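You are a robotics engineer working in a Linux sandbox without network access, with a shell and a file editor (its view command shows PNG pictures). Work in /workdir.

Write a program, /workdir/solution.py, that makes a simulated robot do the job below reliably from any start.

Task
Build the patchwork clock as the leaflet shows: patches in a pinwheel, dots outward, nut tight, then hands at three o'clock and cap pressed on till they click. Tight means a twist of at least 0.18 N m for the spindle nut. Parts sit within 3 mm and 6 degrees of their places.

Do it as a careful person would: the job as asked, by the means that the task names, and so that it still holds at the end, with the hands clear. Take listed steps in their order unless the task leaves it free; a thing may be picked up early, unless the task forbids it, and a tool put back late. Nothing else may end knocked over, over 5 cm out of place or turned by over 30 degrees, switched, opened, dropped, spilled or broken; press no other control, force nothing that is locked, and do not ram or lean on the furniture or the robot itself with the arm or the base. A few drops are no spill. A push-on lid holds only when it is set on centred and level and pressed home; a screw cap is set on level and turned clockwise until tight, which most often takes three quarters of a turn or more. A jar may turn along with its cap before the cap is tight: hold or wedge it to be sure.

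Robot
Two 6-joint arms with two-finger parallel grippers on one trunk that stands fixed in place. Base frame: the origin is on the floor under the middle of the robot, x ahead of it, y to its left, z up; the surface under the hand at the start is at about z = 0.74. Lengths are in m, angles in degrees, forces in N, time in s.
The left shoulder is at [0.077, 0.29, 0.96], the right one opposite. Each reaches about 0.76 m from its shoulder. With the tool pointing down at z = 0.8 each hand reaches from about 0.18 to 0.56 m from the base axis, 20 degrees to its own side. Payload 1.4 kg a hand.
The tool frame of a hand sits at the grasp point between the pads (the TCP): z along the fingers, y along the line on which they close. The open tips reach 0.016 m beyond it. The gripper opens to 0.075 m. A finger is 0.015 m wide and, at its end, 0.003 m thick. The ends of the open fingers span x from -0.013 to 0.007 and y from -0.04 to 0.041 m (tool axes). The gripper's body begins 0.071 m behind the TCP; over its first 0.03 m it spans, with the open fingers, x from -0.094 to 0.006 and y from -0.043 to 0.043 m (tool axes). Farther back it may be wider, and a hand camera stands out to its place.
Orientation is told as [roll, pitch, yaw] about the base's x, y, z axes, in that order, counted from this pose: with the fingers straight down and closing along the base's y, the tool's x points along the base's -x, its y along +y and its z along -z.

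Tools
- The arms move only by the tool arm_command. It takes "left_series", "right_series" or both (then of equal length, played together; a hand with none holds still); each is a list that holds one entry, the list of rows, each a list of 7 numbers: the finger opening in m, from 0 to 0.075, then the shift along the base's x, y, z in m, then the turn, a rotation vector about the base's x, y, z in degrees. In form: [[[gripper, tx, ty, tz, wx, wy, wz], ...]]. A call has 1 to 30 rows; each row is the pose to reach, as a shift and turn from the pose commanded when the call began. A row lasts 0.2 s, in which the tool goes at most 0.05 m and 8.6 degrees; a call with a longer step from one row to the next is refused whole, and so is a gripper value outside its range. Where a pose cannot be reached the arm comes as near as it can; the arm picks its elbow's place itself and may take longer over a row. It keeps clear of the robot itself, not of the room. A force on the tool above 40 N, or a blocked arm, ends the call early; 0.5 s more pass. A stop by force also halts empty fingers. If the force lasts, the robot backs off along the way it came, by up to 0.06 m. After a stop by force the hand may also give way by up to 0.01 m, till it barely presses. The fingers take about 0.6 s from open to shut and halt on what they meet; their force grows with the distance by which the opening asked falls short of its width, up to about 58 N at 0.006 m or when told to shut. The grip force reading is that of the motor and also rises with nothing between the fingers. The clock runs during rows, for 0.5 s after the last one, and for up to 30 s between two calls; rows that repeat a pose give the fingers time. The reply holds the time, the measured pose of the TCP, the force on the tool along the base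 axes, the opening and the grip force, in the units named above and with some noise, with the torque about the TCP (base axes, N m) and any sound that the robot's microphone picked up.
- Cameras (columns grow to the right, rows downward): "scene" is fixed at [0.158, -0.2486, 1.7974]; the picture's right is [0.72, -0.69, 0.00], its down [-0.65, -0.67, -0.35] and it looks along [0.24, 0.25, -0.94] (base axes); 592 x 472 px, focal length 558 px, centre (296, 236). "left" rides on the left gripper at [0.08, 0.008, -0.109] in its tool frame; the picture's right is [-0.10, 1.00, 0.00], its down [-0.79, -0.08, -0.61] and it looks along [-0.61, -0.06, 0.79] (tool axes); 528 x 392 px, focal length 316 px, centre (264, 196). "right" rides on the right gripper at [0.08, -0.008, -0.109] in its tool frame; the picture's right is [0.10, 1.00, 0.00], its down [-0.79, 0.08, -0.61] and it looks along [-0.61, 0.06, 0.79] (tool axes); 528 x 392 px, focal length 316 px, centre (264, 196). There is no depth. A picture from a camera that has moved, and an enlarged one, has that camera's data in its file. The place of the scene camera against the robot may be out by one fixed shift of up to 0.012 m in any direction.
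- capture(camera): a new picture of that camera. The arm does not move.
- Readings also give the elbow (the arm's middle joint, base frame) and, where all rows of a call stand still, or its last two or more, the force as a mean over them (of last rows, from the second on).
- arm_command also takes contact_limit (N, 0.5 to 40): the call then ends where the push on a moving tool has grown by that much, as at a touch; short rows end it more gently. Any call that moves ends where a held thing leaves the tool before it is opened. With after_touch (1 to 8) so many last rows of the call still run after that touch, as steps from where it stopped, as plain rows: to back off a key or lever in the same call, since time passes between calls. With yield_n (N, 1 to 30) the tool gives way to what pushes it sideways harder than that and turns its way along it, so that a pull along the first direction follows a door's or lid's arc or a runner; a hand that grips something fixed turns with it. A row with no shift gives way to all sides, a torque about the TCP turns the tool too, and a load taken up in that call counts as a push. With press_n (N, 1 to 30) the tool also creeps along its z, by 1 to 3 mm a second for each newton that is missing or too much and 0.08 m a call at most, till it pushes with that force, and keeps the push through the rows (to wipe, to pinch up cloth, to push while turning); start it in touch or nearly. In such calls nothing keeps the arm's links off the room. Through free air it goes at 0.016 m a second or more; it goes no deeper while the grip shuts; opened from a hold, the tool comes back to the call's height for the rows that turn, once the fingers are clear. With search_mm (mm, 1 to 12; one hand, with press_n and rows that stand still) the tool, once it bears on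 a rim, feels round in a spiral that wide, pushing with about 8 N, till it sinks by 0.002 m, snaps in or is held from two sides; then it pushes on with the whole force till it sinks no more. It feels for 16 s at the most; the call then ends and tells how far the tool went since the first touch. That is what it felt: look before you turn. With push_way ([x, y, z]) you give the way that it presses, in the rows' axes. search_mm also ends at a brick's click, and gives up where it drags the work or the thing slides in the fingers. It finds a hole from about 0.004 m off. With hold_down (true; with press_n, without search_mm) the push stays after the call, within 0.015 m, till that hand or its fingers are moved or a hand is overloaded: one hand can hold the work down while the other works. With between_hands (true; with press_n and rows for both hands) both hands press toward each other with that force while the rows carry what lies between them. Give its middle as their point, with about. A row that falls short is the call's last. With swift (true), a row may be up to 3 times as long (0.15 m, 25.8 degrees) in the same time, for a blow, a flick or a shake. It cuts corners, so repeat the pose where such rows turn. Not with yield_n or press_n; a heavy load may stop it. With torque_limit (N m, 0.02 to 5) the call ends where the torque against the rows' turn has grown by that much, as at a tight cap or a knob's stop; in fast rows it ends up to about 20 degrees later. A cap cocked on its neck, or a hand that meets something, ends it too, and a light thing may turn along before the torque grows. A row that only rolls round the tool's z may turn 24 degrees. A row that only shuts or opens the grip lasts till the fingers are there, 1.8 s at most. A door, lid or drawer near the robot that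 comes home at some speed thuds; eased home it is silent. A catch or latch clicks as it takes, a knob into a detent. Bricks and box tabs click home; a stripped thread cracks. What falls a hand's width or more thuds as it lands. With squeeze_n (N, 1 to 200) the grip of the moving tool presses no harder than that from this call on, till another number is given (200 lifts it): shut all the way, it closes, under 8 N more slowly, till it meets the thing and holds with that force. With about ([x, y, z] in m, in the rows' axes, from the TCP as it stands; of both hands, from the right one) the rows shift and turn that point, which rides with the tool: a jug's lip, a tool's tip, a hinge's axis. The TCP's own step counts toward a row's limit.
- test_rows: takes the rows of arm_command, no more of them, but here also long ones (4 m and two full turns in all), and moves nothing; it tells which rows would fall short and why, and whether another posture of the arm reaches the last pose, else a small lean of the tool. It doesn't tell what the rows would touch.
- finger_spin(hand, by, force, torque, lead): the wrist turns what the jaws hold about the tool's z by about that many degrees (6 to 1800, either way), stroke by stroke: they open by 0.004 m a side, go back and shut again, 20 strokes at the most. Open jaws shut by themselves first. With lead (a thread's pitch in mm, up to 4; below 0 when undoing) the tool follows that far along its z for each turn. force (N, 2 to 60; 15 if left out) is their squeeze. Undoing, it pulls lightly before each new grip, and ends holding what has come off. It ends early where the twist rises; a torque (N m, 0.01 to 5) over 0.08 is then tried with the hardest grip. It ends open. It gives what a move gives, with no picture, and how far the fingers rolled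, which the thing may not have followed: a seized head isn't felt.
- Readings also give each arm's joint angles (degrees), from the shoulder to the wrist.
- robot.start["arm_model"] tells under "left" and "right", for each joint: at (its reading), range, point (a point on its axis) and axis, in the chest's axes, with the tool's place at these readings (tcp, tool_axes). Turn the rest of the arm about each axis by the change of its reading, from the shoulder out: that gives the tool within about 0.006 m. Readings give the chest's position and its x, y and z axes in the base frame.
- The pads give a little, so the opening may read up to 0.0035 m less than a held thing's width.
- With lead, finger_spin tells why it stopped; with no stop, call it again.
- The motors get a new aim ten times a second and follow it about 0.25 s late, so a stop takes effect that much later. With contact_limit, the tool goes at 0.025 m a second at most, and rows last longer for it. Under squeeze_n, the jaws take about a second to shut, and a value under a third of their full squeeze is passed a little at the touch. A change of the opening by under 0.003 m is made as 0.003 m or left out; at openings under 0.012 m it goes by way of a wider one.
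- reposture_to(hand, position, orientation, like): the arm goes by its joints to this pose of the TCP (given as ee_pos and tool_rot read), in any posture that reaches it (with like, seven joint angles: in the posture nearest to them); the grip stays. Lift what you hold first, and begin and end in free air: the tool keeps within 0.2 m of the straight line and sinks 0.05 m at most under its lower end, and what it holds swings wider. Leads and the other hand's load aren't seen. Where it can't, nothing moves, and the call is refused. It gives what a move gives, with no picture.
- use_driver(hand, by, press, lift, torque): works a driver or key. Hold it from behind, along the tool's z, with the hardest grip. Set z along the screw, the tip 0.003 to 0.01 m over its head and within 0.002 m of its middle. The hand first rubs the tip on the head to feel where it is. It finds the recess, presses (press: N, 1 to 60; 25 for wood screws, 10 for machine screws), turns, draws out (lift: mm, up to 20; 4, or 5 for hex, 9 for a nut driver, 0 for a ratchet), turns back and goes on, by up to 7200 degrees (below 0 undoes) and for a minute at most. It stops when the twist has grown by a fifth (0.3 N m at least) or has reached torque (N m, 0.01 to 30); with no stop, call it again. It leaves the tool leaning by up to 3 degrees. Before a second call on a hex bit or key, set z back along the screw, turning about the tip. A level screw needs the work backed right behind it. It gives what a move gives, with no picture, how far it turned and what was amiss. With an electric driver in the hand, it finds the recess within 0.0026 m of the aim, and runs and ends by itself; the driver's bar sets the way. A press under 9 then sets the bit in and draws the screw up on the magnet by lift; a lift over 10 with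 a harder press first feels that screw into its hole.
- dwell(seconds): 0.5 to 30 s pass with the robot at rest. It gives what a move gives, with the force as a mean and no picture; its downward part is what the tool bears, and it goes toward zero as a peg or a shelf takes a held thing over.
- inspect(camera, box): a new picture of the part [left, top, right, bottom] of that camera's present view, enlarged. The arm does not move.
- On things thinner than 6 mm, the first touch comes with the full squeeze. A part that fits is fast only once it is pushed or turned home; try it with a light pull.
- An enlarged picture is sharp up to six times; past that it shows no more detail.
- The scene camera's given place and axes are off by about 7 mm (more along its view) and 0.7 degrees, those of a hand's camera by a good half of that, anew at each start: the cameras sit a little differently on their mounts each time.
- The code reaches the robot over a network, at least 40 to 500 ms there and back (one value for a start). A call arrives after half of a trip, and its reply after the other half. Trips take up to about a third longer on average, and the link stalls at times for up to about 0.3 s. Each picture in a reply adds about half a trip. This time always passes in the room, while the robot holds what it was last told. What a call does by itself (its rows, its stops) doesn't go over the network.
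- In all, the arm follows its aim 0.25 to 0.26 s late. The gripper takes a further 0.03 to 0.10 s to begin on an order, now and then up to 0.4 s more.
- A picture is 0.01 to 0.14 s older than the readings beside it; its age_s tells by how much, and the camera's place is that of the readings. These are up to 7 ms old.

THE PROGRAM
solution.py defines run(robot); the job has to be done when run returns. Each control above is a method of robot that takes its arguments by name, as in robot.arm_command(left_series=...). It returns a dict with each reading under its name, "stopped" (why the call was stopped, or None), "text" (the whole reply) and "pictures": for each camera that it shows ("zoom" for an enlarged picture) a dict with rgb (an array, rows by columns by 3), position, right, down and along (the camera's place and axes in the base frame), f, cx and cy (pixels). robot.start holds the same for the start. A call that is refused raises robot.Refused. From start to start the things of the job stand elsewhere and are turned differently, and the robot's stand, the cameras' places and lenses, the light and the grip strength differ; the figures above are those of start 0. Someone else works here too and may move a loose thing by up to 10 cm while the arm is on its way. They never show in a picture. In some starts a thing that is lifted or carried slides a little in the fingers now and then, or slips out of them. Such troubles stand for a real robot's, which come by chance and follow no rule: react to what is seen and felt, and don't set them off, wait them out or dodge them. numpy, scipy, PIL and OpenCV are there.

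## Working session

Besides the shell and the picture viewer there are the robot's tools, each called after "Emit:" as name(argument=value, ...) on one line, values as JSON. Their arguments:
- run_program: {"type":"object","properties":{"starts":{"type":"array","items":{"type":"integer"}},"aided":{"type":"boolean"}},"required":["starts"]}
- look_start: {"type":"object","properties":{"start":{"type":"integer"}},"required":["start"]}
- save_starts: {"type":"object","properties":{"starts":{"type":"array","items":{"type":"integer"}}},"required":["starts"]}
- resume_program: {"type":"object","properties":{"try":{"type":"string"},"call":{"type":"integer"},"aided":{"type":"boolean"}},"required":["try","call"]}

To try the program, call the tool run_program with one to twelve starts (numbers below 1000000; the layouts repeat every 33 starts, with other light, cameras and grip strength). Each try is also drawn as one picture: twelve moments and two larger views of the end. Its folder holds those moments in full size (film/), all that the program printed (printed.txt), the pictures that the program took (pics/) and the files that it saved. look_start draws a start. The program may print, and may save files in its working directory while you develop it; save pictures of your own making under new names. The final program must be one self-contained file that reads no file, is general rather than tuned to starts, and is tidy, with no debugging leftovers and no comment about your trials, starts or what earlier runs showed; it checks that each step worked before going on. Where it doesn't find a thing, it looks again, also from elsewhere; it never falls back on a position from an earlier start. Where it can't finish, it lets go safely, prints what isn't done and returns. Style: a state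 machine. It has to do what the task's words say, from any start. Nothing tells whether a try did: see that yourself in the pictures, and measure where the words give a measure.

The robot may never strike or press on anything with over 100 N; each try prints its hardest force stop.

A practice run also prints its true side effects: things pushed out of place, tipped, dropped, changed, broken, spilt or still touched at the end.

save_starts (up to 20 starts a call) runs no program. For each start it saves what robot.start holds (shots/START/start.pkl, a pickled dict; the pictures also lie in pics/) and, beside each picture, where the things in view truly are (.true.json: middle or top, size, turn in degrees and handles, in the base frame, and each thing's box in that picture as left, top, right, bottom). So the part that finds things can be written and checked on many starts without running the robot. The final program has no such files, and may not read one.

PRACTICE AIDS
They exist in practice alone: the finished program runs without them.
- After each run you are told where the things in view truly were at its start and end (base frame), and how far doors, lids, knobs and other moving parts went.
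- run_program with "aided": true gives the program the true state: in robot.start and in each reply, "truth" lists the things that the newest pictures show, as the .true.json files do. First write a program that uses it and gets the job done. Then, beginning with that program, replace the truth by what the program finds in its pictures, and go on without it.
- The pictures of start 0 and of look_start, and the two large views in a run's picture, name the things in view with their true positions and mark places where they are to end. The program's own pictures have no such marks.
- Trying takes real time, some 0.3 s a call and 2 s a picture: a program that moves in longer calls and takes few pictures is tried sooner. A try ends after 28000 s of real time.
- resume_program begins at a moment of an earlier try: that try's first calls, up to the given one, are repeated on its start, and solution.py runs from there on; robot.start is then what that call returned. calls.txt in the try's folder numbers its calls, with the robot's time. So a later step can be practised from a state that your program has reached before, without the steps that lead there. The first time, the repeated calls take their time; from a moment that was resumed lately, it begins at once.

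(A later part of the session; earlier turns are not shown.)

```bash
cd /workdir && wc -l src/*.py && cat src/g_job.py
```

```text
   159 src/a_geometry.py
   231 src/b_shapes.py
   326 src/c_vision.py
   293 src/d_arm.py
   321 src/e_world.py
   293 src/f_plan.py
   622 src/g_job.py
    77 src/trace_dev.py
  2322 total
from f_plan import *  #DEV


# ---------------------------------------------------------------- the job

SQUEEZE = 50
MOST_ATTEMPTS = 12
MOST_TROUBLES = 50
MOST_STROKES = 45
STIFF_TWIST = 0.12
TIGHT_READING = 0.5  # N m; the reading holds up to 0.2 N m of the wrist's own friction
REVIEW_VIEWS = [(240, 0, 0, -15), (240, 70, 0, -5), (240, -70, 0, -5)]
CALIBRATION_VIEWS = [(330, 0, 0, 0), (280, 55, 8, 10), (290, 80, -12, -5), (270, 5, 0, 25),
                     (280, -55, -8, 10), (290, -80, 12, -5)]


class Job:
    """A state machine: each state is a method that does one step and returns the next state."""

    def __init__(self, robot):
        self.robot, self.bench = robot, Bench()
        self.arms = [Arm(robot, "left"), Arm(robot, "right")]
        self.arm = self.arms[0]     # the arm at work; the other one is parked
        self.part = None            # the part whose turn it is
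        self.choice = None          # what the planner chose for the present step
        self.sighted = None         # the part's pose as the working arm sees it
        self.held = None            # the part's pose in the tool's frame while it is gripped
        self.depth_error = 0.0      # how much farther from the camera it is than it seems
        self.ledge = None           # the height over its seat that it is about to pass
        self.clock = None           # the clock's pose as the working arm saw it last
        self.misses = self.troubles = self.strokes = 0

    def run(self, state):
        while state:
            checkpoint(self, state)  #DEV
            try:
                state = state()
            except (Trouble, self.robot.Refused) as trouble:
                note("TROUBLE", trouble)  #DEV
                print(f"While in state '{state.__name__}': {trouble}")
                self.troubles += 1
                state = self.recover if self.troubles < MOST_TROUBLES + 5 else self.report

    # Moving about

    def use(self, arm):
        """Parks the other arm if it was at work."""
        if self.arm is not arm:
            self.travel(self.arm.rest)
        self.arm = arm

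    def rising(self, q):
        """Joint angles from q upward until the gripper and its load clear everything on the table."""
        arm, path = self.arm, [q]
        corners = gripper_corners(arm.width)
        if self.held is not None:
            corners = np.r_[corners, apply(self.held, self.part.shape.corners)]
        for _ in range(20):
            tool = arm.tool_at(path[-1])
            points = apply(tool, corners)
            apart = 0 if self.bench.clock is None else norm((points - self.bench.clock[:3, 3])[:, :2], axis=1)
            lack = (np.interp(apart, (130, 200), (TABLE + 112, TABLE + 65)) - points[:, 2]).max()
            if lack < 2:
                break
            rise = min(lack, 20)
            q = arm.joints_for(shifted(tool, rise * Z))
            if q is None:
                q = path[-1] + np.eye(6)[1] * rise / jacobian(arm.side, path[-1], tool[:3, 3])[2, 1]
            path.append(q)
        return path

    def rise(self):
        path = self.rising(self.arm.q)[1:]
        if path:
            self.arm.glide(path)

    def travel(self, goal):
        if goal is None:
            raise Trouble("a pose is out of reach")
        up, down = self.rising(self.arm.q), self.rising(goal)
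        across = [self.rising(q)[-1] for q in self.arm.spaced(up[-1], down[-1:], 34, 6)]
        self.arm.glide(up[1:] + across + down[-2::-1], 38)

    def steer(self, measure, tolerance, tries=14):
        """Corrects the arm until measure() gives a point and an error within the tolerance."""
        tolerance = np.array(tolerance, float)
        for ease in np.linspace(0.2, 2, tries).clip(1):
            point, error = measure()
            note("  steer", error)  #DEV
            if (np.abs(error) < ease * tolerance).all():
                return
            self.arm.correct(point, error, tolerance)
        raise Trouble(f"the {self.arm.name} arm does not get to where it should")

    def tip_error(self, goal):
        """The point between the fingertips, and its step to where it is at a pose of the tool."""
        tips = pose(p=12 * Z)
        return apply(self.arm.tool, 12 * Z), step_between(self.arm.tool @ tips, goal @ tips)

    def look_at(self, arm, target, *how):
        q = viewpoint(arm, np.array(target, float), *how)
        if q is not None:
            self.use(arm)
            if self.held is None:
                arm.opening = WIDE_OPEN
            self.travel(q)
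        return q is not None

    def let_go(self, opening, way):
        self.arm.open_to(opening)
        self.held = None
        self.arm.line_to(shifted(self.arm.tool, way), 6, free=False)

    # Seeing at close range

    def see_held(self, slack=1.0):
        """Checks that the part is still in the fingers, and notes how it sits there."""
        arm, part = self.arm, self.part
        if arm.width < width_across(part, inv(self.held)) - 7:
            raise Trouble(f"the {part.name} is not in the fingers")
        part.last_seen = arm.tool[:3, 3]
        fit = self.bench.close_look(arm, part, arm.tool @ self.held, slack + 0.5)
        pivot = pose(p=apply(self.held, part.hub))
        for swing in (20, -20, 40, -40, 60, -60, 80, -80):
            if fit.score < 0.45:
                T = arm.tool @ pivot @ pose(ry(swing)) @ inv(pivot) @ self.held
                fit = max(fit, followed(fit.view, part.shape, T, 8, (6, 10)), key=by_score)
        note("  held", fit.score, fit.share_seen, step_between(self.held, arm.mount @ fit.T), "w", arm.width)  #DEV
        if fit.score < 0.35:
            raise Trouble(f"the {part.name} does not sit in the fingers as it should")
        held = part.turned_like(arm.mount @ fit.T, self.held)
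        sight, slip = arm.mount[:3, :3] @ unit(fit.T[:3, 3]), apply(held, part.hub) - apply(self.held, part.hub)
        believable = math.inf if slack > 1 else 0.15 + 2 * norm(np.cross(sight, slip))
        self.held = shifted(held, sight * (np.clip(slip @ sight, -believable, believable) - slip @ sight))

    def see_clock(self):
        """Notes the clock's pose as the working arm's camera sees it now."""
        view = self.arm.look()
        if self.held is not None:
            view.gripper = view.gripper + self.part.shape.hulls(inv(self.arm.mount) @ self.held)
        fit = self.bench.track_clock(view, 3) or self.bench.track_clock(view, 10) or self.bench.find_clock(view)
        if not fit:
            self.bench.clock_lost = True
            raise Trouble("the clock is not where it was")
        self.clock = fit.in_room

    def see_seated(self, part, seat):
        """Looks at a seat; gives the part's fit there and whether it sits in it."""
        fit, into_clock = self.bench.close_look(self.arm, part, self.clock @ seat, 4), inv(self.clock)
        keep("seated " + part.name, view=fit.view, T=fit.T, clock=self.clock, seat=seat)  #DEV
        sits = fit.score > 0.4 and part.sits(into_clock @ fit.in_room, seat, (into_clock @ self.arm.camera)[:3, 3])
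        note("RESULT", part.name, sits, fit.score, fit.share_seen, step_between(seat, part.turned_like(into_clock @ fit.in_room, seat)))  #DEV
        return fit, sits

    def see_nut(self):
        """The height of the nut on the spindle."""
        part = self.part
        T = self.clock @ pose(p=Z * np.clip(part.T[2, 3] - self.clock[2, 3], 19, 27))
        fit = self.bench.close_look(self.arm, part, T, 6)
        if fit.score < 0.35:
            raise Trouble("the nut is not on the spindle")
        seen, eye = apply(inv(self.clock), np.array([fit.in_room[:3, 3], self.arm.camera[:3, 3]]))
        sight = seen - eye
        height = seen[2] - sight[2] * (seen[:2] @ sight[:2]) / (sight[:2] @ sight[:2])
        note("  nut", fit.score, seen, height, tilt_of(inv(self.clock) @ fit.in_room), "clock", self.clock[:3, 3], yaw_of(self.clock))  #DEV
        part.T = self.clock @ pose(p=height * Z)
        return height

    def unconfirmed(self, seats):
        """Looks at the clock from several sides; gives those of some parts that are never seen in their seats."""
        seats = dict(seats)
        for arm, how in itertools.product(sorted(self.arms, key=lambda arm: arm is not self.arm), REVIEW_VIEWS):
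            if seats and self.look_at(arm, self.bench.clock[:3, 3] + 20 * Z, *how):
                self.see_clock()
                seats = {part: seat for part, seat in seats.items() if not self.see_seated(part, seat)[1]}
        return list(seats)

    def seek_clock(self, arm):
        places = [] if self.bench.clock is None else [self.bench.clock[:2, 3]]
        places += itertools.product((450, 570, 330), (50, 200, -100))
        for swing, place in itertools.product((0, 40), places):
            if self.look_at(arm, (*place, CLOCK_FLOOR), 350, swing) and self.bench.find_clock(arm.look()):
                return
        raise Trouble("the clock is nowhere to be seen")

    def seat_error(self):
        """The step of the held part's foot to its seat, in the clock's frame."""
        foot = pose(p=Z * self.part.foot)
        here = inv(self.clock) @ shifted(self.arm.tool @ self.held, self.depth_error * self.sight())
        return step_between(here @ foot, self.part.turned_like(self.choice.T, here) @ foot)

    def foot(self):
        return apply(self.arm.tool @ self.held, Z * self.part.foot)

    def sight(self):
        return unit(self.foot() - self.arm.camera[:3, 3])

    # States: getting to know the bench

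    def begin(self):
        for arm in self.arms:
            arm.synchronise()
            arm.glide([arm.rest])
        return self.calibrate

    def calibrate(self):
        """Learns each camera's mount from its fingers, and the joints' offsets from views of the clock."""
        bench, sightings = self.bench, []
        for arm in self.arms:
            self.seek_clock(arm)
            nominal, tips = inv(arm.mount), []
            for how in CALIBRATION_VIEWS:
                if self.look_at(arm, bench.clock[:3, 3], *how):
                    view = arm.look()
                    clock = bench.find_clock(view)
                    if clock:
                        bench.note_tab(clock)
                        sightings.append((arm, arm.q, clock.T))
                    view.blockers = []
                    fingers = Fit(view, fingers_shape(arm.width), nominal, 8, (6, 0.2))
                    if fingers.score > 0.6:
                        tips.append(fingers.T[:3, 3])
                        arm.mount = inv(pose(nominal[:3, :3], np.median(tips, axis=0)))
            note("mount", len(tips), np.median(tips, axis=0) - nominal[:3, 3], np.std(tips, axis=0))  #DEV
        misfit = fit_offsets(self.arms, sightings)
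        quarters = bench.tab_votes.argmax()
        arm, q, T = sightings[-1]
        bench.clock = levelled(arm.tool_at(q) @ arm.mount @ T) @ pose(rz(90 * quarters))
        bench.tab_votes = np.roll(bench.tab_votes, -quarters)
        note("calibrated", len(sightings), misfit, bench.tab_votes, bench.clock[:3, 3], yaw_of(bench.clock))  #DEV
        if misfit > 14 + 3 * self.troubles or bench.tab_votes[0] < bench.tab_votes[1:].max() + 1:
            raise Trouble("the views of the clock do not agree")
        return self.survey

    def survey(self):
        """Maps the boards and the parts on either side of the clock."""
        bench = self.bench
        for arm in reversed(self.arms):
            for ahead in (-120, -20, 70):
                if self.look_at(arm, bench.clock[:3, 3] + (ahead, 230 * arm.side, -20), 340):
                    bench.note_boards(bench.scan(arm))
        bench.map_boards()
        for part in bench.parts:
            if part.T is not None:
                part.T = bench.rested(part, part.T)
        dump_world(self)  #DEV
        return self.choose

    # States: taking a part

    def choose(self):
        """Takes up the leaflet's next step."""
        self.part = part = next((part for part in self.bench.parts if part.seat is None), None)
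        self.part = part = next((p for p in self.bench.parts if p.seat is None and p.kind not in TR["skip"]), None)  #DEV
        if part is None:
            return self.review
        part.attempts += 1
        note("PART", part.name, part.attempts)  #DEV
        if part.attempts > MOST_ATTEMPTS or self.troubles > MOST_TROUBLES:
            return self.finish
        return self.find if part.T is None else self.plan

    def find(self):
        """Searches the table for the part, beginning where it was last known to be."""
        part, bench = self.part, self.bench
        last = part.last_seen
        if last is None:
            last = bench.clock[:3, 3] + Y * (230 if part.kind == "patch" else -230)
        grid = np.array(list(itertools.product((230, 360, 490, 620), (-450, -280, -100, 100, 280, 450))))
        grid = grid[np.argsort(norm(grid - last[:2], axis=1))]
        looks = [(last[:2], 240, swing) for swing in (0, 50, -50)]
        looks += [(place, 300, swing) for swing in (0, 45) for place in grid]
        for place, distance, swing in looks:
            arm = self.arm if self.arm.side * place[1] > -40 else self.arms[int(place[1] < 0)]
            if self.look_at(arm, (*place, TABLE + 10), distance, swing):
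                bench.scan(arm, part)
                if part.T is not None:
                    return self.plan
        print(f"The {part.name} is nowhere to be seen.")
        return self.finish

    def plan(self):
        part, bench = self.part, self.bench
        seat = bench.seat_near(part)
        if seat is not None and not self.unconfirmed({part: seat}):
            part.T, part.seat = None, seat
            return self.choose
        if part.kind == "nut" and bench.threaded(part, part.T) and part.T[2, 3] < bench.clock[2, 3] + 34:
            return self.regrip
        self.choice = Planner(bench, self.arms, part).first_grasp()
        tell_choice(self, "plan", self.choice, part.T)  #DEV
        if self.choice.arm is None:
            part.lose()
            raise Trouble(f"there is no way to take the {part.name}")
        return self.approach

    def approach(self):
        """Hovers over the part and checks that it, and what lies round it, are where they were."""
        part, bench, choice = self.part, self.bench, self.choice
        arm, planned, tool = choice.arm, part.T, part.T @ choice.T
        self.use(arm)
        arm.opening = choice.opening if bench.over_clock(planned[:3, 3], 30) else WIDE_OPEN
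        part.failed_grasps.append((arm.name, choice.T))
        self.travel(arm.joints_for(shifted(tool, way_out(tool))))
        fit = bench.close_look(arm, part, planned, 14, (6, 6))
        if fit.score < 0.45:
            part.lose()
            bench.scan(arm, part)
            self.rise()
            return self.choose
        self.sighted = part.turned_like(fit.in_room, planned)
        bench.recheck_round(arm, part, self.sighted)
        change = step_between(planned, part.T)
        crowding, _ = Planner(bench, self.arms, part).room(part.T @ choice.T, width_across(part, choice.T),
                                                           way_out(tool))
        note("approach", fit.score, change, step_between(part.T, self.sighted), crowding)  #DEV
        if norm(change[:3]) > 10 or norm(change[3:]) > 12 or crowding > choice.cost + 2:
            self.rise()
            return self.choose
        return self.pick

    def pick(self):
        """Lowers the open fingers round the part by sight, grips it and lifts it."""
        arm, part, grasp = self.arm, self.part, self.choice.T
        rise, R, threaded = way_out(part.T @ grasp), part.T[:3, :3], self.bench.threaded(part, part.T)

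        def goal(share):
            lying = rz(yaw_of(self.sighted @ inv(part.T))) @ R
            return shifted(pose(lying, apply(self.sighted, part.hub) - lying @ part.hub) @ grasp, rise * share)

        def measure(share):
            fit = self.bench.close_look(arm, part, self.sighted, 2, (2, 1.5))
            if fit.score < 0.5:
                fit = self.bench.close_look(arm, part, self.sighted, 9 if share else 4)
            if fit.score > 0.4:
                self.sighted = part.turned_like(fit.in_room, part.T)
            elif share:
                raise Trouble(f"the {part.name} is not where it was")
            return self.tip_error(goal(share))

        above = (apply(part.T, part.body)[:, 2].max() - apply(part.T @ grasp, 16 * Z)[2] + 7) / rise[2]
        arm.opening = self.choice.opening
        arm.line_to(goal(above))
        self.steer(lambda: measure(above), (1.5, 1.5, 3, 2, 2, 2))
        arm.line_to(goal(0.08), 6, free=False)
        self.steer(lambda: measure(0), (1, 1, 0.9, 2.5, 2.5, 1.5))
        held = inv(arm.tool) @ self.sighted
        closing = held[:3, :3] @ part.across(grasp[:3, 1])
        centred = turn_onto(closing, Y) @ held[:3, :3]
        self.held = pose(centred, apply(held, part.hub) * (1, 0, 1) - centred @ part.hub)
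        self.depth_error, self.misses = 0.0, 0
        part.lose()
        arm.grip(SQUEEZE)
        if threaded:
            self.choice = replace(self.choice, T=part.seats[0])
            self.see_held(4)
            self.see_clock()
            return self.align
        part.fastened = False
        arm.line_to(shifted(arm.tool, 0.8 * rise), free=False)
        self.see_held(4)
        part.failed_grasps.pop()
        return self.carry

    def carry(self):
        """Decides from the way the part sits in the fingers whether it can go to its seat."""
        planner, grasp = Planner(self.bench, self.arms, self.part), inv(self.held)
        seating, detour = planner.seating(self.arm, grasp), RELAY_COST * (1 + self.part.relays)
        seating.cost += planner.unfitness(grasp)
        tell_choice(self, "seating", seating, None)  #DEV
        if seating.cost > (planner.seatable[0][0] if planner.seatable else 0) + detour:
            self.choice = planner.staging(self.arm, grasp)
            tell_choice(self, "staging", self.choice, None)  #DEV
            if min(self.choice.cost, seating.cost) == math.inf:
                self.choice = planner.righting(self.arm, grasp)
                tell_choice(self, "righting", self.choice, None)  #DEV
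            if self.choice.cost + detour < seating.cost:
                return self.set_down
        if seating.cost == math.inf:
            raise Trouble(f"there is nowhere to put the {self.part.name}")
        self.choice = seating
        return self.bring

    def set_down(self):
        """Sets the part on the table, to be taken again in a better way."""
        arm, part, place = self.arm, self.part, self.choice.T
        tool = place @ inv(self.held)
        tool[2, 3] += max(0, TABLE + 0.5 - apply(tool, gripper_corners(arm.width))[:, 2].min())
        rise = way_out(tool)
        self.travel(arm.joints_for(shifted(tool, rise)))
        if arm.width < width_across(part, inv(self.held)) - 7:
            raise Trouble(f"the {part.name} is not in the fingers")
        part.last_seen = tool[:3, 3]
        arm.line_to(shifted(tool, 10 * Z), 8, free=False)
        arm.line_to(shifted(tool, -7 * Z), 3, free=False)
        landed = arm.tool @ self.held
        note("set down", step_between(place, landed), arm.force)  #DEV
        self.let_go(self.choice.opening, rise)
        if tilt_of(place) < 1:
            part.T = pose(rz(yaw_of(landed)), (*landed[:2, 3], place[2, 3]))
        part.relays += 1
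        return self.choose

    # States: putting it in its place

    def bring(self):
        """Carries the part to a pose over its seat, clear of the spindle."""
        hover = self.bench.clock @ self.part.above(self.choice.T) @ inv(self.held)
        self.travel(self.arm.joints_for(hover))
        self.see_held(4)
        self.see_clock()
        change = step_between(hover, self.bench.clock @ self.part.above(self.choice.T) @ inv(self.held))
        if norm(change[:3]) > 15 or norm(change[3:]) > 7:
            raise Trouble(f"the clock has moved, or the {self.part.name} has slid in the fingers")
        self.see_held(1.2)
        return self.align

    def align(self):
        """Steers the part by sight to just above the next ledge that it has to pass."""
        arm, part, seat = self.arm, self.part, self.choice.T
        eased, before, hunch = 0.0, math.inf, rz(137 * self.misses) @ X * 0.5 * math.sqrt(max(self.misses - 2, 0))
        for _ in range(40):
            error = self.seat_error()
            self.ledge, play = part.next_ledge(-error[2])
            gap, drift = -error[2] - self.ledge, arm.sinking(self.foot()) @ self.clock[:3, :3] * (1, 1, 0)

            def way_to(gap):
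                return error[:3] + (part.above(seat, self.ledge + gap) - seat)[:3, 3] - drift * min(gap, 3) + hunch

            aside, far = norm(way_to(gap)), max(gap - 3, 0)
            note("  seat", error, "ledge", self.ledge, "gap", gap, "aside", aside, "F", arm.force)  #DEV
            if norm(error[3:5]) > 9:
                raise Trouble(f"the {part.name} has turned in the fingers")
            if gap < -PASSED:
                return self.lower
            allowed = 0.25 + play / 3 + eased + 0.15 * far
            aligned = aside < allowed and np.abs(error[3:]).max() < 1.1 + allowed
            if aligned and not far:
                return self.insert
            eased += 0.04 * (not far)
            caught, before = abs(aside - before) < 0.1 * aside, aside
            error[:3] = way_to(max(0.3 * gap if aligned else gap + 1.2 * caught * (far > 0), 1.5))
            slack, tilt = 0.6 * allowed, 0.7 if gap > 6 else 1.2
            arm.correct(self.foot(), (error.reshape(2, 3) @ self.clock[:3, :3].T).ravel(),
                        np.array([slack, slack, 0.9 + far / 6, tilt, tilt, 0.8]), gap > 0.5)
            if caught or gap < 0.5:
                self.see_held()
            self.see_clock()
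        raise Trouble(f"the {part.name} does not come into line with its seat")

    def insert(self):
        """Lets the part sink past the ledge; if it lands on it, that tells the error of its seen depth."""
        gap = -self.seat_error()[2] - self.ledge
        if self.arm.sink(self.foot(), max(gap, 1), 2) < gap + PASSED + 0.7:
            self.arm.sink(self.foot(), 0, 5)
        self.see_held()
        self.see_clock()
        gap = -self.seat_error()[2] - self.ledge
        note("  insert", self.seat_error(), "gap", gap, "depth", self.depth_error, "sight", self.sight() @ self.bench.clock[:3, :3])  #DEV
        if self.part.kind == "nut" and self.ledge == self.part.ledges[-1][0] and (gap < -1 or self.misses > 1):
            return self.screw
        if gap > -PASSED:
            self.misses += 1
            self.depth_error -= 0.7 * np.clip(gap, -2, 2) / self.sight()[2] * self.part.on_spindle
            if self.misses > 9:
                raise Trouble(f"the {self.part.name} does not go in")
        return self.align

    def lower(self):
        """Slides the part down its pocket or its step of the spindle, turning it true."""
        part, before = self.part, math.inf
        low_enough = 3.5 if part.kind in FASTENED else 0.8
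        for _ in range(8):
            error = self.seat_error()
            note("  lower", error)  #DEV
            height, turn_needed = -error[2], error[5]
            if (height < low_enough or height > before - 0.4) and abs(turn_needed) < 1.5:
                break
            self.arm.correct(self.foot(), np.r_[-self.clock[:3, 2] * max(height - 4, 0), 0, 0, turn_needed],
                             np.array([0.3, 0.3, 0.5, 1, 1, 0.8]), False)
            self.arm.sink(self.foot(), 1, 4)
            self.see_held()
            self.see_clock()
            before = height
        return {"nut": self.screw, "hand": self.click, "cap": self.click}.get(part.kind, self.release)

    def screw(self):
        """Turns the nut by one stroke of the wrist, or until it grows stiff."""
        arm, hub = self.arm, apply(self.arm.tool @ self.held, self.part.hub)
        self.strokes += 1
        try:
            arm.bear_along(arm.circling(hub, 6, 40) or [arm.q], hub, 4, torque_limit=STIFF_TWIST)
        except Stopped:
            note("stroke stopped", self.strokes, arm.q, arm.torque)  #DEV
            return self.tighten
        note("stroke", self.strokes, arm.q, "lag", arm.aim - arm.q, arm.force, arm.torque, "w", arm.width, "dp", apply(arm.tool @ self.held, self.part.hub) - hub)  #DEV
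        return self.regrip

    def regrip(self):
        """Lets go of the nut, turns the wrist back and takes hold again by sight."""
        part = self.part
        if self.held is not None:
            part.T = self.arm.tool @ self.held
            self.let_go(50, 10 * Z)
        if self.strokes > MOST_STROKES:
            return self.finish
        self.choice = min((longest_stroke(arm, part, part.T[:3, 3]) for arm in self.arms),
                          key=lambda choice: choice.cost + 4 * (choice.arm is not self.arm))
        arm, grasp = self.choice.arm, self.choice.T
        if arm is None:
            raise Trouble("the nut is out of reach")
        self.use(arm)
        arm.opening = self.choice.opening
        self.travel(arm.joints_for(shifted(grasp, part.T[:3, 3] + STROKE_HOVER * Z)))
        self.see_clock()
        height = self.see_nut()

        def measure():
            self.see_clock()
            return self.tip_error(goal())

        def goal():
            return self.clock @ pose(rz(-yaw_of(self.clock)), height * Z) @ grasp

        arm.line_to(goal(), 6, free=False)
        self.steer(measure, (1.2, 1.2, 0.9, 2.5, 2.5, 6))
        self.held, self.choice.T = inv(arm.tool) @ self.clock @ pose(p=height * Z), part.seats[0]
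        self.held[1, 3] = self.depth_error = 0.0
        part.lose()
        arm.grip(SQUEEZE)
        return self.screw

    def tighten(self):
        """Turns the nut on in small steps, bearing down so that the clock stays put, until the twist is enough."""
        arm, hub = self.arm, apply(self.arm.tool @ self.held, self.part.hub)
        for q in arm.circling(hub, 2, 14):
            arm.bear_along([q], hub, 9)
            note("  tighten", arm.q[5], "lag", arm.aim - arm.q, arm.force, arm.torque, "w", arm.width)  #DEV
            if arm.twist > TIGHT_READING:
                self.part.fastened = True
                return self.release
        return self.screw

    def click(self):
        """Presses harder and harder until the part is heard to snap on."""
        for force in (10, 18, 25, 31):
            if not self.arm.clicked:
                self.arm.sink(self.foot(), 1, force)
                note("  click", force, self.arm.clicked, self.seat_error())  #DEV
        return self.release

    def release(self):
        """Lets go, and checks from above that the part sits in its place."""
        arm, part = self.arm, self.part
        part.fastened |= arm.clicked and part.kind in ("hand", "cap")
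        left_at = inv(self.clock) @ arm.tool @ self.held
        self.let_go(self.choice.opening, 20 * Z)
        self.rise()
        arm.open_to(WIDE_OPEN)
        self.see_clock()
        fit, sits = self.see_seated(part, self.choice.T)
        if sits and (part.fastened or part.kind not in FASTENED):
            part.seat = self.choice.T
            return self.choose
        fit = max(fit, self.bench.close_look(arm, part, self.clock @ left_at, 4), key=by_score)
        if fit.score > 0.45:
            part.T = self.bench.clock @ inv(self.clock) @ fit.in_room
        return self.choose

    # States: troubles and the end

    def recover(self):
        """Brings the arm clear after a step has failed, and picks up the work again."""
        arm, part, bench = self.arm, self.part, self.bench
        if not bench.slabs:
            return self.calibrate if self.troubles < 8 else self.finish
        if self.held is not None and arm.width < 1:
            self.held = None
        if self.held is not None and bench.threaded(part, arm.tool @ self.held):
            return self.release
        self.rise()
        if bench.clock_lost:
            self.seek_clock(arm)
        if self.held is None:
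            if part is not None and part.seat is None:
                part.lose()
            return self.choose
        part.attempts += 1
        try:
            self.see_held(8)
            if part.attempts % 4 and self.troubles < MOST_TROUBLES:
                return self.carry
        except Trouble:
            self.held = pose(self.held[:3, :3], 12 * Z - self.held[:3, :3] @ part.hub)
        self.choice = Planner(bench, self.arms, part).righting(arm, inv(self.held))
        return self.set_down if self.choice.arm else self.finish

    def review(self):
        """Checks every part of the finished clock once more."""
        for part in self.unconfirmed({part: part.seat for part in self.bench.parts if part.seat is not None}):
            part.lose()
        return self.finish

    def finish(self):
        """Parks the arm, after laying on the table anything that it still holds."""
        arm = self.arm
        self.travel(arm.rest)
        if self.held is not None:
            points = np.r_[gripper_corners(arm.width), apply(self.held, self.part.shape.corners)]
            height = apply(arm.tool, points)[:, 2].min() - TABLE
            arm.line_to(shifted(arm.tool, -height * Z), 8, free=False)
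            self.let_go(WIDE_OPEN, height * Z)
        return self.report

    def report(self):
        undone = [part.name for part in self.bench.parts if part.seat is None]
        print("Not done: " + ", ".join(undone) + "." if undone else "The clock is built.")


def run(robot):
    job = Job(robot)
    job.run(job.begin)
```

```bash
cd /workdir && cat src/d_arm.py
```

```text
from c_vision import *  #DEV


# ---------------------------------------------------------------- the arms

LOWEST = np.array([-120, -80, 24, -85, -85, -115])
HIGHEST = np.array([120, 112, 168, 85, 85, 115])
# The lead that keeps a joint sliding, and the least one-row pulse that moves it; forward, then backward.
FRICTION = np.array([[0.55, 1.6, 0.85, 1.4, 1.3, 0.9], [0.55, 2.0, 1.2, 1.35, 1.3, 0.95]])
BREAKAWAY = np.array([[0.9, 2.5, 1.3, 1.4, 1.6, 1.1], [0.9, 3.1, 1.5, 1.3, 1.6, 1.1]])
PULSE_GAIN = np.array([0.55, 0.85, 0.85, 0.45, 0.5, 0.55])
STIFFNESS = np.array([80, 80, 80, 10, 10, 10]) * DEG
WIDE_OPEN = 75.0


class Trouble(Exception):
    """A step did not work."""


class Stopped(Trouble):
    """A move was ended early by what the arm felt."""


def linkage(side, q):
    """A point on each joint's axis, the axes, and the tool's pose."""
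    R1 = rz(q[0])
    R2 = R1 @ ry(q[1])
    R3 = R2 @ ry(q[2] - 90)
    R4 = R3 @ ry(q[3] - 90)
    R5 = R4 @ rx(q[4])
    R = R5 @ rz(q[5]) @ DOWN
    points = np.cumsum([(60, 300 * side, 960), R1[:, 0] * 20, R2[:, 2] * 264, R3 @ (245, 0, 60),
                        R4[:, 2] * -74, (0, 0, 0), R @ (44, 0, 166.3)], axis=0)
    return points[:6], np.array([Z, R1[:, 1], R1[:, 1], R1[:, 1], R4[:, 0], R5[:, 2]]), pose(R, points[6])


def forward(side, q):
    return linkage(side, q)[2]


def inverse(side, T):
    """The joint angles that give a pose of the tool, or None if it is too far away."""
    upper, fore = 264, math.hypot(245, 60)
    wrist = T[:3, 3] - T[:3, :3] @ (44, 0, 166.3) - (60, 300 * side, 960)
    swing = math.atan2(wrist[1], wrist[0]) / DEG
    M = rz(-swing) @ T[:3, :3] @ DOWN
    pitch = math.atan2(M[0, 2], M[2, 2])
    out, up = math.hypot(*wrist[:2]) + 74 * math.sin(pitch) - 20, wrist[2] + 74 * math.cos(pitch)
    bend = (out ** 2 + up ** 2 - upper ** 2 - fore ** 2) / (2 * upper * fore)
    if abs(bend) > 1:
        return None
    bend = math.acos(bend)
    shoulder = math.atan2(out, up) - math.atan2(fore * math.sin(bend), upper + fore * math.cos(bend))
    elbow = bend + math.atan2(60, 245)
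    return np.array([swing * DEG, shoulder, elbow, pitch + math.pi - shoulder - elbow,
                     math.atan2(-M[1, 2], math.hypot(M[1, 0], M[1, 1])), math.atan2(M[1, 0], M[1, 1])]) / DEG


def jacobian(side, q, point):
    points, axes, _ = linkage(side, q)
    return np.c_[np.cross(axes, point - points) * DEG, axes].T


def camera_pose(picture):
    u, _, v = np.linalg.svd(np.array([picture["right"], picture["down"], picture["along"]]).T)
    return pose(u @ v, np.array(picture["position"]) * 1000)


class Arm:
    """One arm, steered joint by joint so that each joint's friction can be allowed for."""

    def __init__(self, robot, name):
        self.robot, self.name, self.side = robot, name, 1 if name == "left" else -1
        self.friction, self.breakaway = FRICTION.copy(), BREAKAWAY.copy()
        self.offsets, self.opening, self.clicked = np.zeros(6), WIDE_OPEN, False
        self._read(robot.start)
        self.aim, self.first_picture = self.q, robot.start["pictures"][name]
        self.mount = inv(self.tool) @ camera_pose(self.first_picture)
        self.rest = inverse(self.side, pose(DOWN, (250, 400 * self.side, 970)))

    def _read(self, reply):
        def reading(key):
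            return np.array(reply[f"{self.name}_{key}"], float)

        roll, pitch, yaw = reading("tool_rot")
        T = pose(rz(yaw) @ ry(pitch) @ rx(roll) @ DOWN, reading("ee_pos") * 1000)
        q = (np.delete(reading("joint angles"), 2) - (0, 0, 0, 0, 90, 0)) * (-self.side, 1, 1, 1, self.side, self.side)
        J = jacobian(self.side, q, T[:3, 3])
        self.q = q + np.linalg.solve(J.T @ J + 4 * np.eye(6), J.T @ step_between(forward(self.side, q), T))
        self.width, self.twist = 1000 * float(reading("grip_width")), reading("ft_torque")[2]
        self.force, self.torque = reading("ft_force"), reading("ft_torque")  #DEV
        self.clicked |= any(sound in str(reply.get("heard")) for sound in ("snap", "click"))
        heard(self, reply)  #DEV

    @property
    def tool(self):
        return self.tool_at(self.q)

    @property
    def camera(self):
        return self.tool @ self.mount

    def tool_at(self, q):
        return forward(self.side, q + self.offsets)

    def joints_for(self, T):
        q = inverse(self.side, T)
        if q is None or (q - self.offsets < LOWEST).any() or (q - self.offsets > HIGHEST).any():
            return None
        return q - self.offsets

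    def jacobian(self, point):
        return jacobian(self.side, self.q + self.offsets, point)

    def lead_for(self, point, force, q):
        """How far the joints' aims must lead at some angles to push a point down with a force."""
        return -force / 1000 / DEG * jacobian(self.side, q + self.offsets, point)[2] / STIFFNESS

    def drag(self, direction):
        return np.where(direction > 0, *self.friction) * np.clip(direction / 0.03, -1, 1)

    def synchronise(self):
        """Aims the arm at where it stands, so that the aim is known."""
        T = forward(self.side, self.q)
        R = T[:3, :3] @ DOWN
        angles = [math.atan2(R[2, 1], R[2, 2]) / DEG, -math.asin(R[2, 0]) / DEG, math.atan2(R[1, 0], R[0, 0]) / DEG]
        self.aim = self.q
        self._read(self.robot.reposture_to(hand=self.name, position=(T[:3, 3] / 1000).tolist(), orientation=angles))

    def spaced(self, start, targets, pace=44.0, turn_pace=7.8):
        """The targets, with rows put between them so that none is too long."""
        rows = []
        for target in targets:
            step = np.abs(target - start).max() / 15
            for q in (start, target):
                speed = jacobian(self.side, q, forward(self.side, q)[:3, 3]) @ (target - start)
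                step = max(step, norm(speed[:3]) / pace, norm(speed[3:]) / turn_pace)
            rows += list(np.linspace(start, target, int(step) + 2)[1:])
            start = target
        return rows

    def play(self, aims, **options):
        """Aims the joints at each of the given angles in turn, a row each."""
        aims = self.spaced(self.aim, np.clip(aims, LOWEST - 3, HIGHEST + 3))
        while aims:
            start, rows = forward(self.side, self.aim), []
            while aims and len(rows) < 30 and not (rows and norm(rows[-1][4:]) > 165):
                self.aim = aims.pop(0)
                step = step_between(start, forward(self.side, self.aim))
                rows.append([self.opening / 1000, *(step[:3] / 1000).tolist(), *step[3:].tolist()])
            reply = self.robot.arm_command(**{f"{self.name}_series": [rows]}, **options)
            self._read(reply)
            if reply["stopped"] or "out of reach" in reply["text"]:
                self.synchronise()
                aims = self.spaced(self.aim, aims)
            if reply["stopped"]:
                raise Stopped(f"the {self.name} arm was stopped: {reply['stopped']}")

    def sinking(self, point):
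        """How a point that rides with the tool moves for each millimetre that the shoulder alone lowers it."""
        way = self.jacobian(point)[:3, 1]
        return way / -way[2]

    def sink(self, point, depth, force):
        """Lowers a point from the shoulder by a depth, pushes with a force and eases off; tells how far it sank."""
        before, shoulder, rate = self.q, np.eye(6)[1], self.jacobian(point)[2]
        start, lead = before + self.drag(shoulder), self.lead_for(point, force, before)
        end = start - shoulder * depth / rate[1]
        self.play([*np.linspace(start, end, 3), *np.linspace(end, end + lead, 4 + int(force / 6))[1:], end + lead])
        note("  sank", depth, force, self.q - before, self.jacobian(point)[:3] @ (self.q - before), self.force)  #DEV
        self.play([self.q])
        return rate @ (before - self.q)

    def circling(self, point, step, count):
        """Joint angles that take the tool clockwise round and down a thread through a point, as far as it can go."""
        path, tool = [], shifted(self.tool, -point)
        for turned in step * np.arange(1, count + 1):
            q = self.joints_for(pose(rz(-turned), point - Z * THREAD_LEAD * turned / 360) @ tool)
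            if q is None or (q < LOWEST + 4).any():
                break
            path.append(q)
        return path

    def bear_along(self, path, point, force, **options):
        """Moves through joint angles while pushing a point down; the push stays."""
        steps = np.diff(path, axis=0, prepend=[self.q])
        aims = [q + self.drag(step) + self.lead_for(point, force, q) for q, step in zip(path, steps)]
        self.play(aims + aims[-1:], **options)

    def glide(self, targets, pace=30.0, free=True):
        """Moves through joint targets with a lead against friction, which moves in free air refine."""
        path = np.array(self.spaced(self.q, targets, pace, 6.5))
        steps = np.diff(path, axis=0, prepend=[self.q])
        aims = [q + self.drag(step) for q, step in zip(path, steps)]
        q0 = self.q  #DEV
        self.play([self.q + 0.7 * self.drag(steps[0])] + aims + [aims[-1], path[-1]])
        moved("glide", self, q0, path, self.friction.copy(), free)  #DEV
        if free:
            for joint in np.flatnonzero(np.abs(steps[-3:].sum(0)) * (np.abs(steps[-1]) > 0.1) > 1):
                way = int(steps[-1, joint] < 0)
                self.friction[way, joint] += 0.25 * np.clip((path[-1] - self.q)[joint] * (1 - 2 * way), -0.6, 0.6)
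            self.friction = np.clip(self.friction, 0.4 * FRICTION, 1.8 * FRICTION)

    def line_to(self, T, pace=12.0, free=True):
        start = self.tool
        step = step_between(start, T)
        shares = np.linspace(0, 1, int(max(norm(step[:3]) / pace, norm(step[3:]) / 6)) + 2)[1:]
        path = [inverse(self.side, stepped(start, step * share)) for share in shares]
        if any(q is None for q in path):
            raise Trouble("a straight move is out of reach")
        self.glide([q - self.offsets for q in path], pace * 1.2, free)

    def nudge(self, change, free=True):
        """Moves joints by less than their dead bands, with a pulse of one row."""
        start, sign = self.q, np.sign(change) * (np.abs(change) > 0.025)
        self.play([start, start + sign * (np.where(sign > 0, *self.breakaway) + np.abs(change) / PULSE_GAIN),
                   start + change])
        moved("nudge", self, start, change, self.breakaway.copy(), free)  #DEV
        if free:
            for joint in np.flatnonzero(sign):
                short = (start + change - self.q)[joint] * sign[joint] / PULSE_GAIN[joint]
                self.breakaway[int(sign[joint] < 0), joint] += 0.5 * np.clip(short, -0.6, 0.6)
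            self.breakaway = np.clip(self.breakaway, 0.5 * BREAKAWAY, 1.9 * BREAKAWAY)

    def correct(self, point, error, tolerance, free=True):
        """Moves a point that rides with the tool by a small step, with the finest joints that will do."""
        if norm(error[:3]) > 10 or norm(error[3:]) > 5:
            self.line_to(stepped(pose(p=point), error) @ shifted(self.tool, -point), 8, free)
            return
        J, wanted = self.jacobian(point) / tolerance[:, None], error / tolerance
        for joints in ([3, 4], [3, 4, 5], [0, 3, 4, 5], [1, 3, 4], [1, 3, 4, 5], [0, 1, 3, 4, 5], list(range(6))):
            change, A = np.zeros(6), J[:, joints]
            change[joints] = np.linalg.solve(A.T @ A + 0.01 * np.eye(len(joints)), A.T @ wanted)
            if np.abs(J @ change - wanted).max() < 0.85:
                break
        if np.abs(change).max() > 1.5:
            self.glide([self.q + change], 8, free)
        else:
            self.nudge(change, free)

    def open_to(self, opening):
        self.opening = min(opening, WIDE_OPEN)
        self.play([self.q] * 3)

    def grip(self, squeeze):
        self.opening, self.clicked = 0.0, False
        self.play([self.q] * 7, squeeze_n=squeeze)

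    def _view(self, picture):
        return View(picture, self.camera, gripper_hulls(self.width, inv(self.mount)))

    def shows(self, points):
        return self._view(self.first_picture).shows(points)

    def look(self):
        return self._view(self.robot.capture(camera=self.name)["pictures"][self.name])

    def zoom(self, points, margin):
        """An enlarged picture that holds some points of the room and a margin round them."""
        full, points = self.first_picture, apply(inv(self.camera), points)
        centre = np.array([full["cx"], full["cy"]])
        pixels = full["f"] * points[:, :2] / np.maximum(points[:, 2:], 1) + centre
        half = np.ptp(pixels, axis=0) / 2 + margin * full["f"] / max(points[:, 2].mean(), 1)
        half = centre * np.clip((half / centre).max(), 1 / 6, 1)
        middle = np.clip((pixels.min(0) + pixels.max(0)) / 2, half, 2 * centre - half)
        box = [round(value) for value in (*(middle - half), *(middle + half))]
        return self._view(self.robot.inspect(camera=self.name, box=box)["pictures"]["zoom"])


def fit_offsets(arms, sightings):
    """Sets the joint offsets and camera tilts with which all sightings of the clock agree; gives the misfit."""
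    tips = pose(p=15 * Z)

    def settings(x, arm):
        own = x[4:].reshape(2, 9)[arms.index(arm)]
        return own[:6], tips @ pose(turn(own[6:])) @ inv(tips) @ arm.mount

    def residuals(x):
        clock, rows = pose(rz(x[3]), x[:3] + CLOCK_FLOOR * Z), []
        for arm, q, T in sightings:
            offsets, mount = settings(x, arm)
            rows += list(step_between(clock, forward(arm.side, q + offsets) @ mount @ T) * (1, 1, 1, 4, 4, 4))
        return np.r_[rows, x[2] / 0.3, x[4:] / np.tile([2] * 6 + [0.4] * 3, 2)]

    if any(sum(seen is arm for seen, _, _ in sightings) < 2 for arm in arms):
        raise Trouble("too few views of the clock")
    arm, q, T = sightings[0]
    first = arm.tool_at(q) @ arm.mount @ T
    result = least_squares(residuals, np.r_[first[:2, 3], 0, yaw_of(first), np.zeros(18)], loss="soft_l1", f_scale=2)
    for arm in arms:
        arm.offsets, arm.mount = settings(result.x, arm)
    note("offsets", result.x, result.fun[:6 * len(sightings)].reshape(-1, 6).std(0))  #DEV
    return np.abs(result.fun[:6 * len(sightings)]).max()
```

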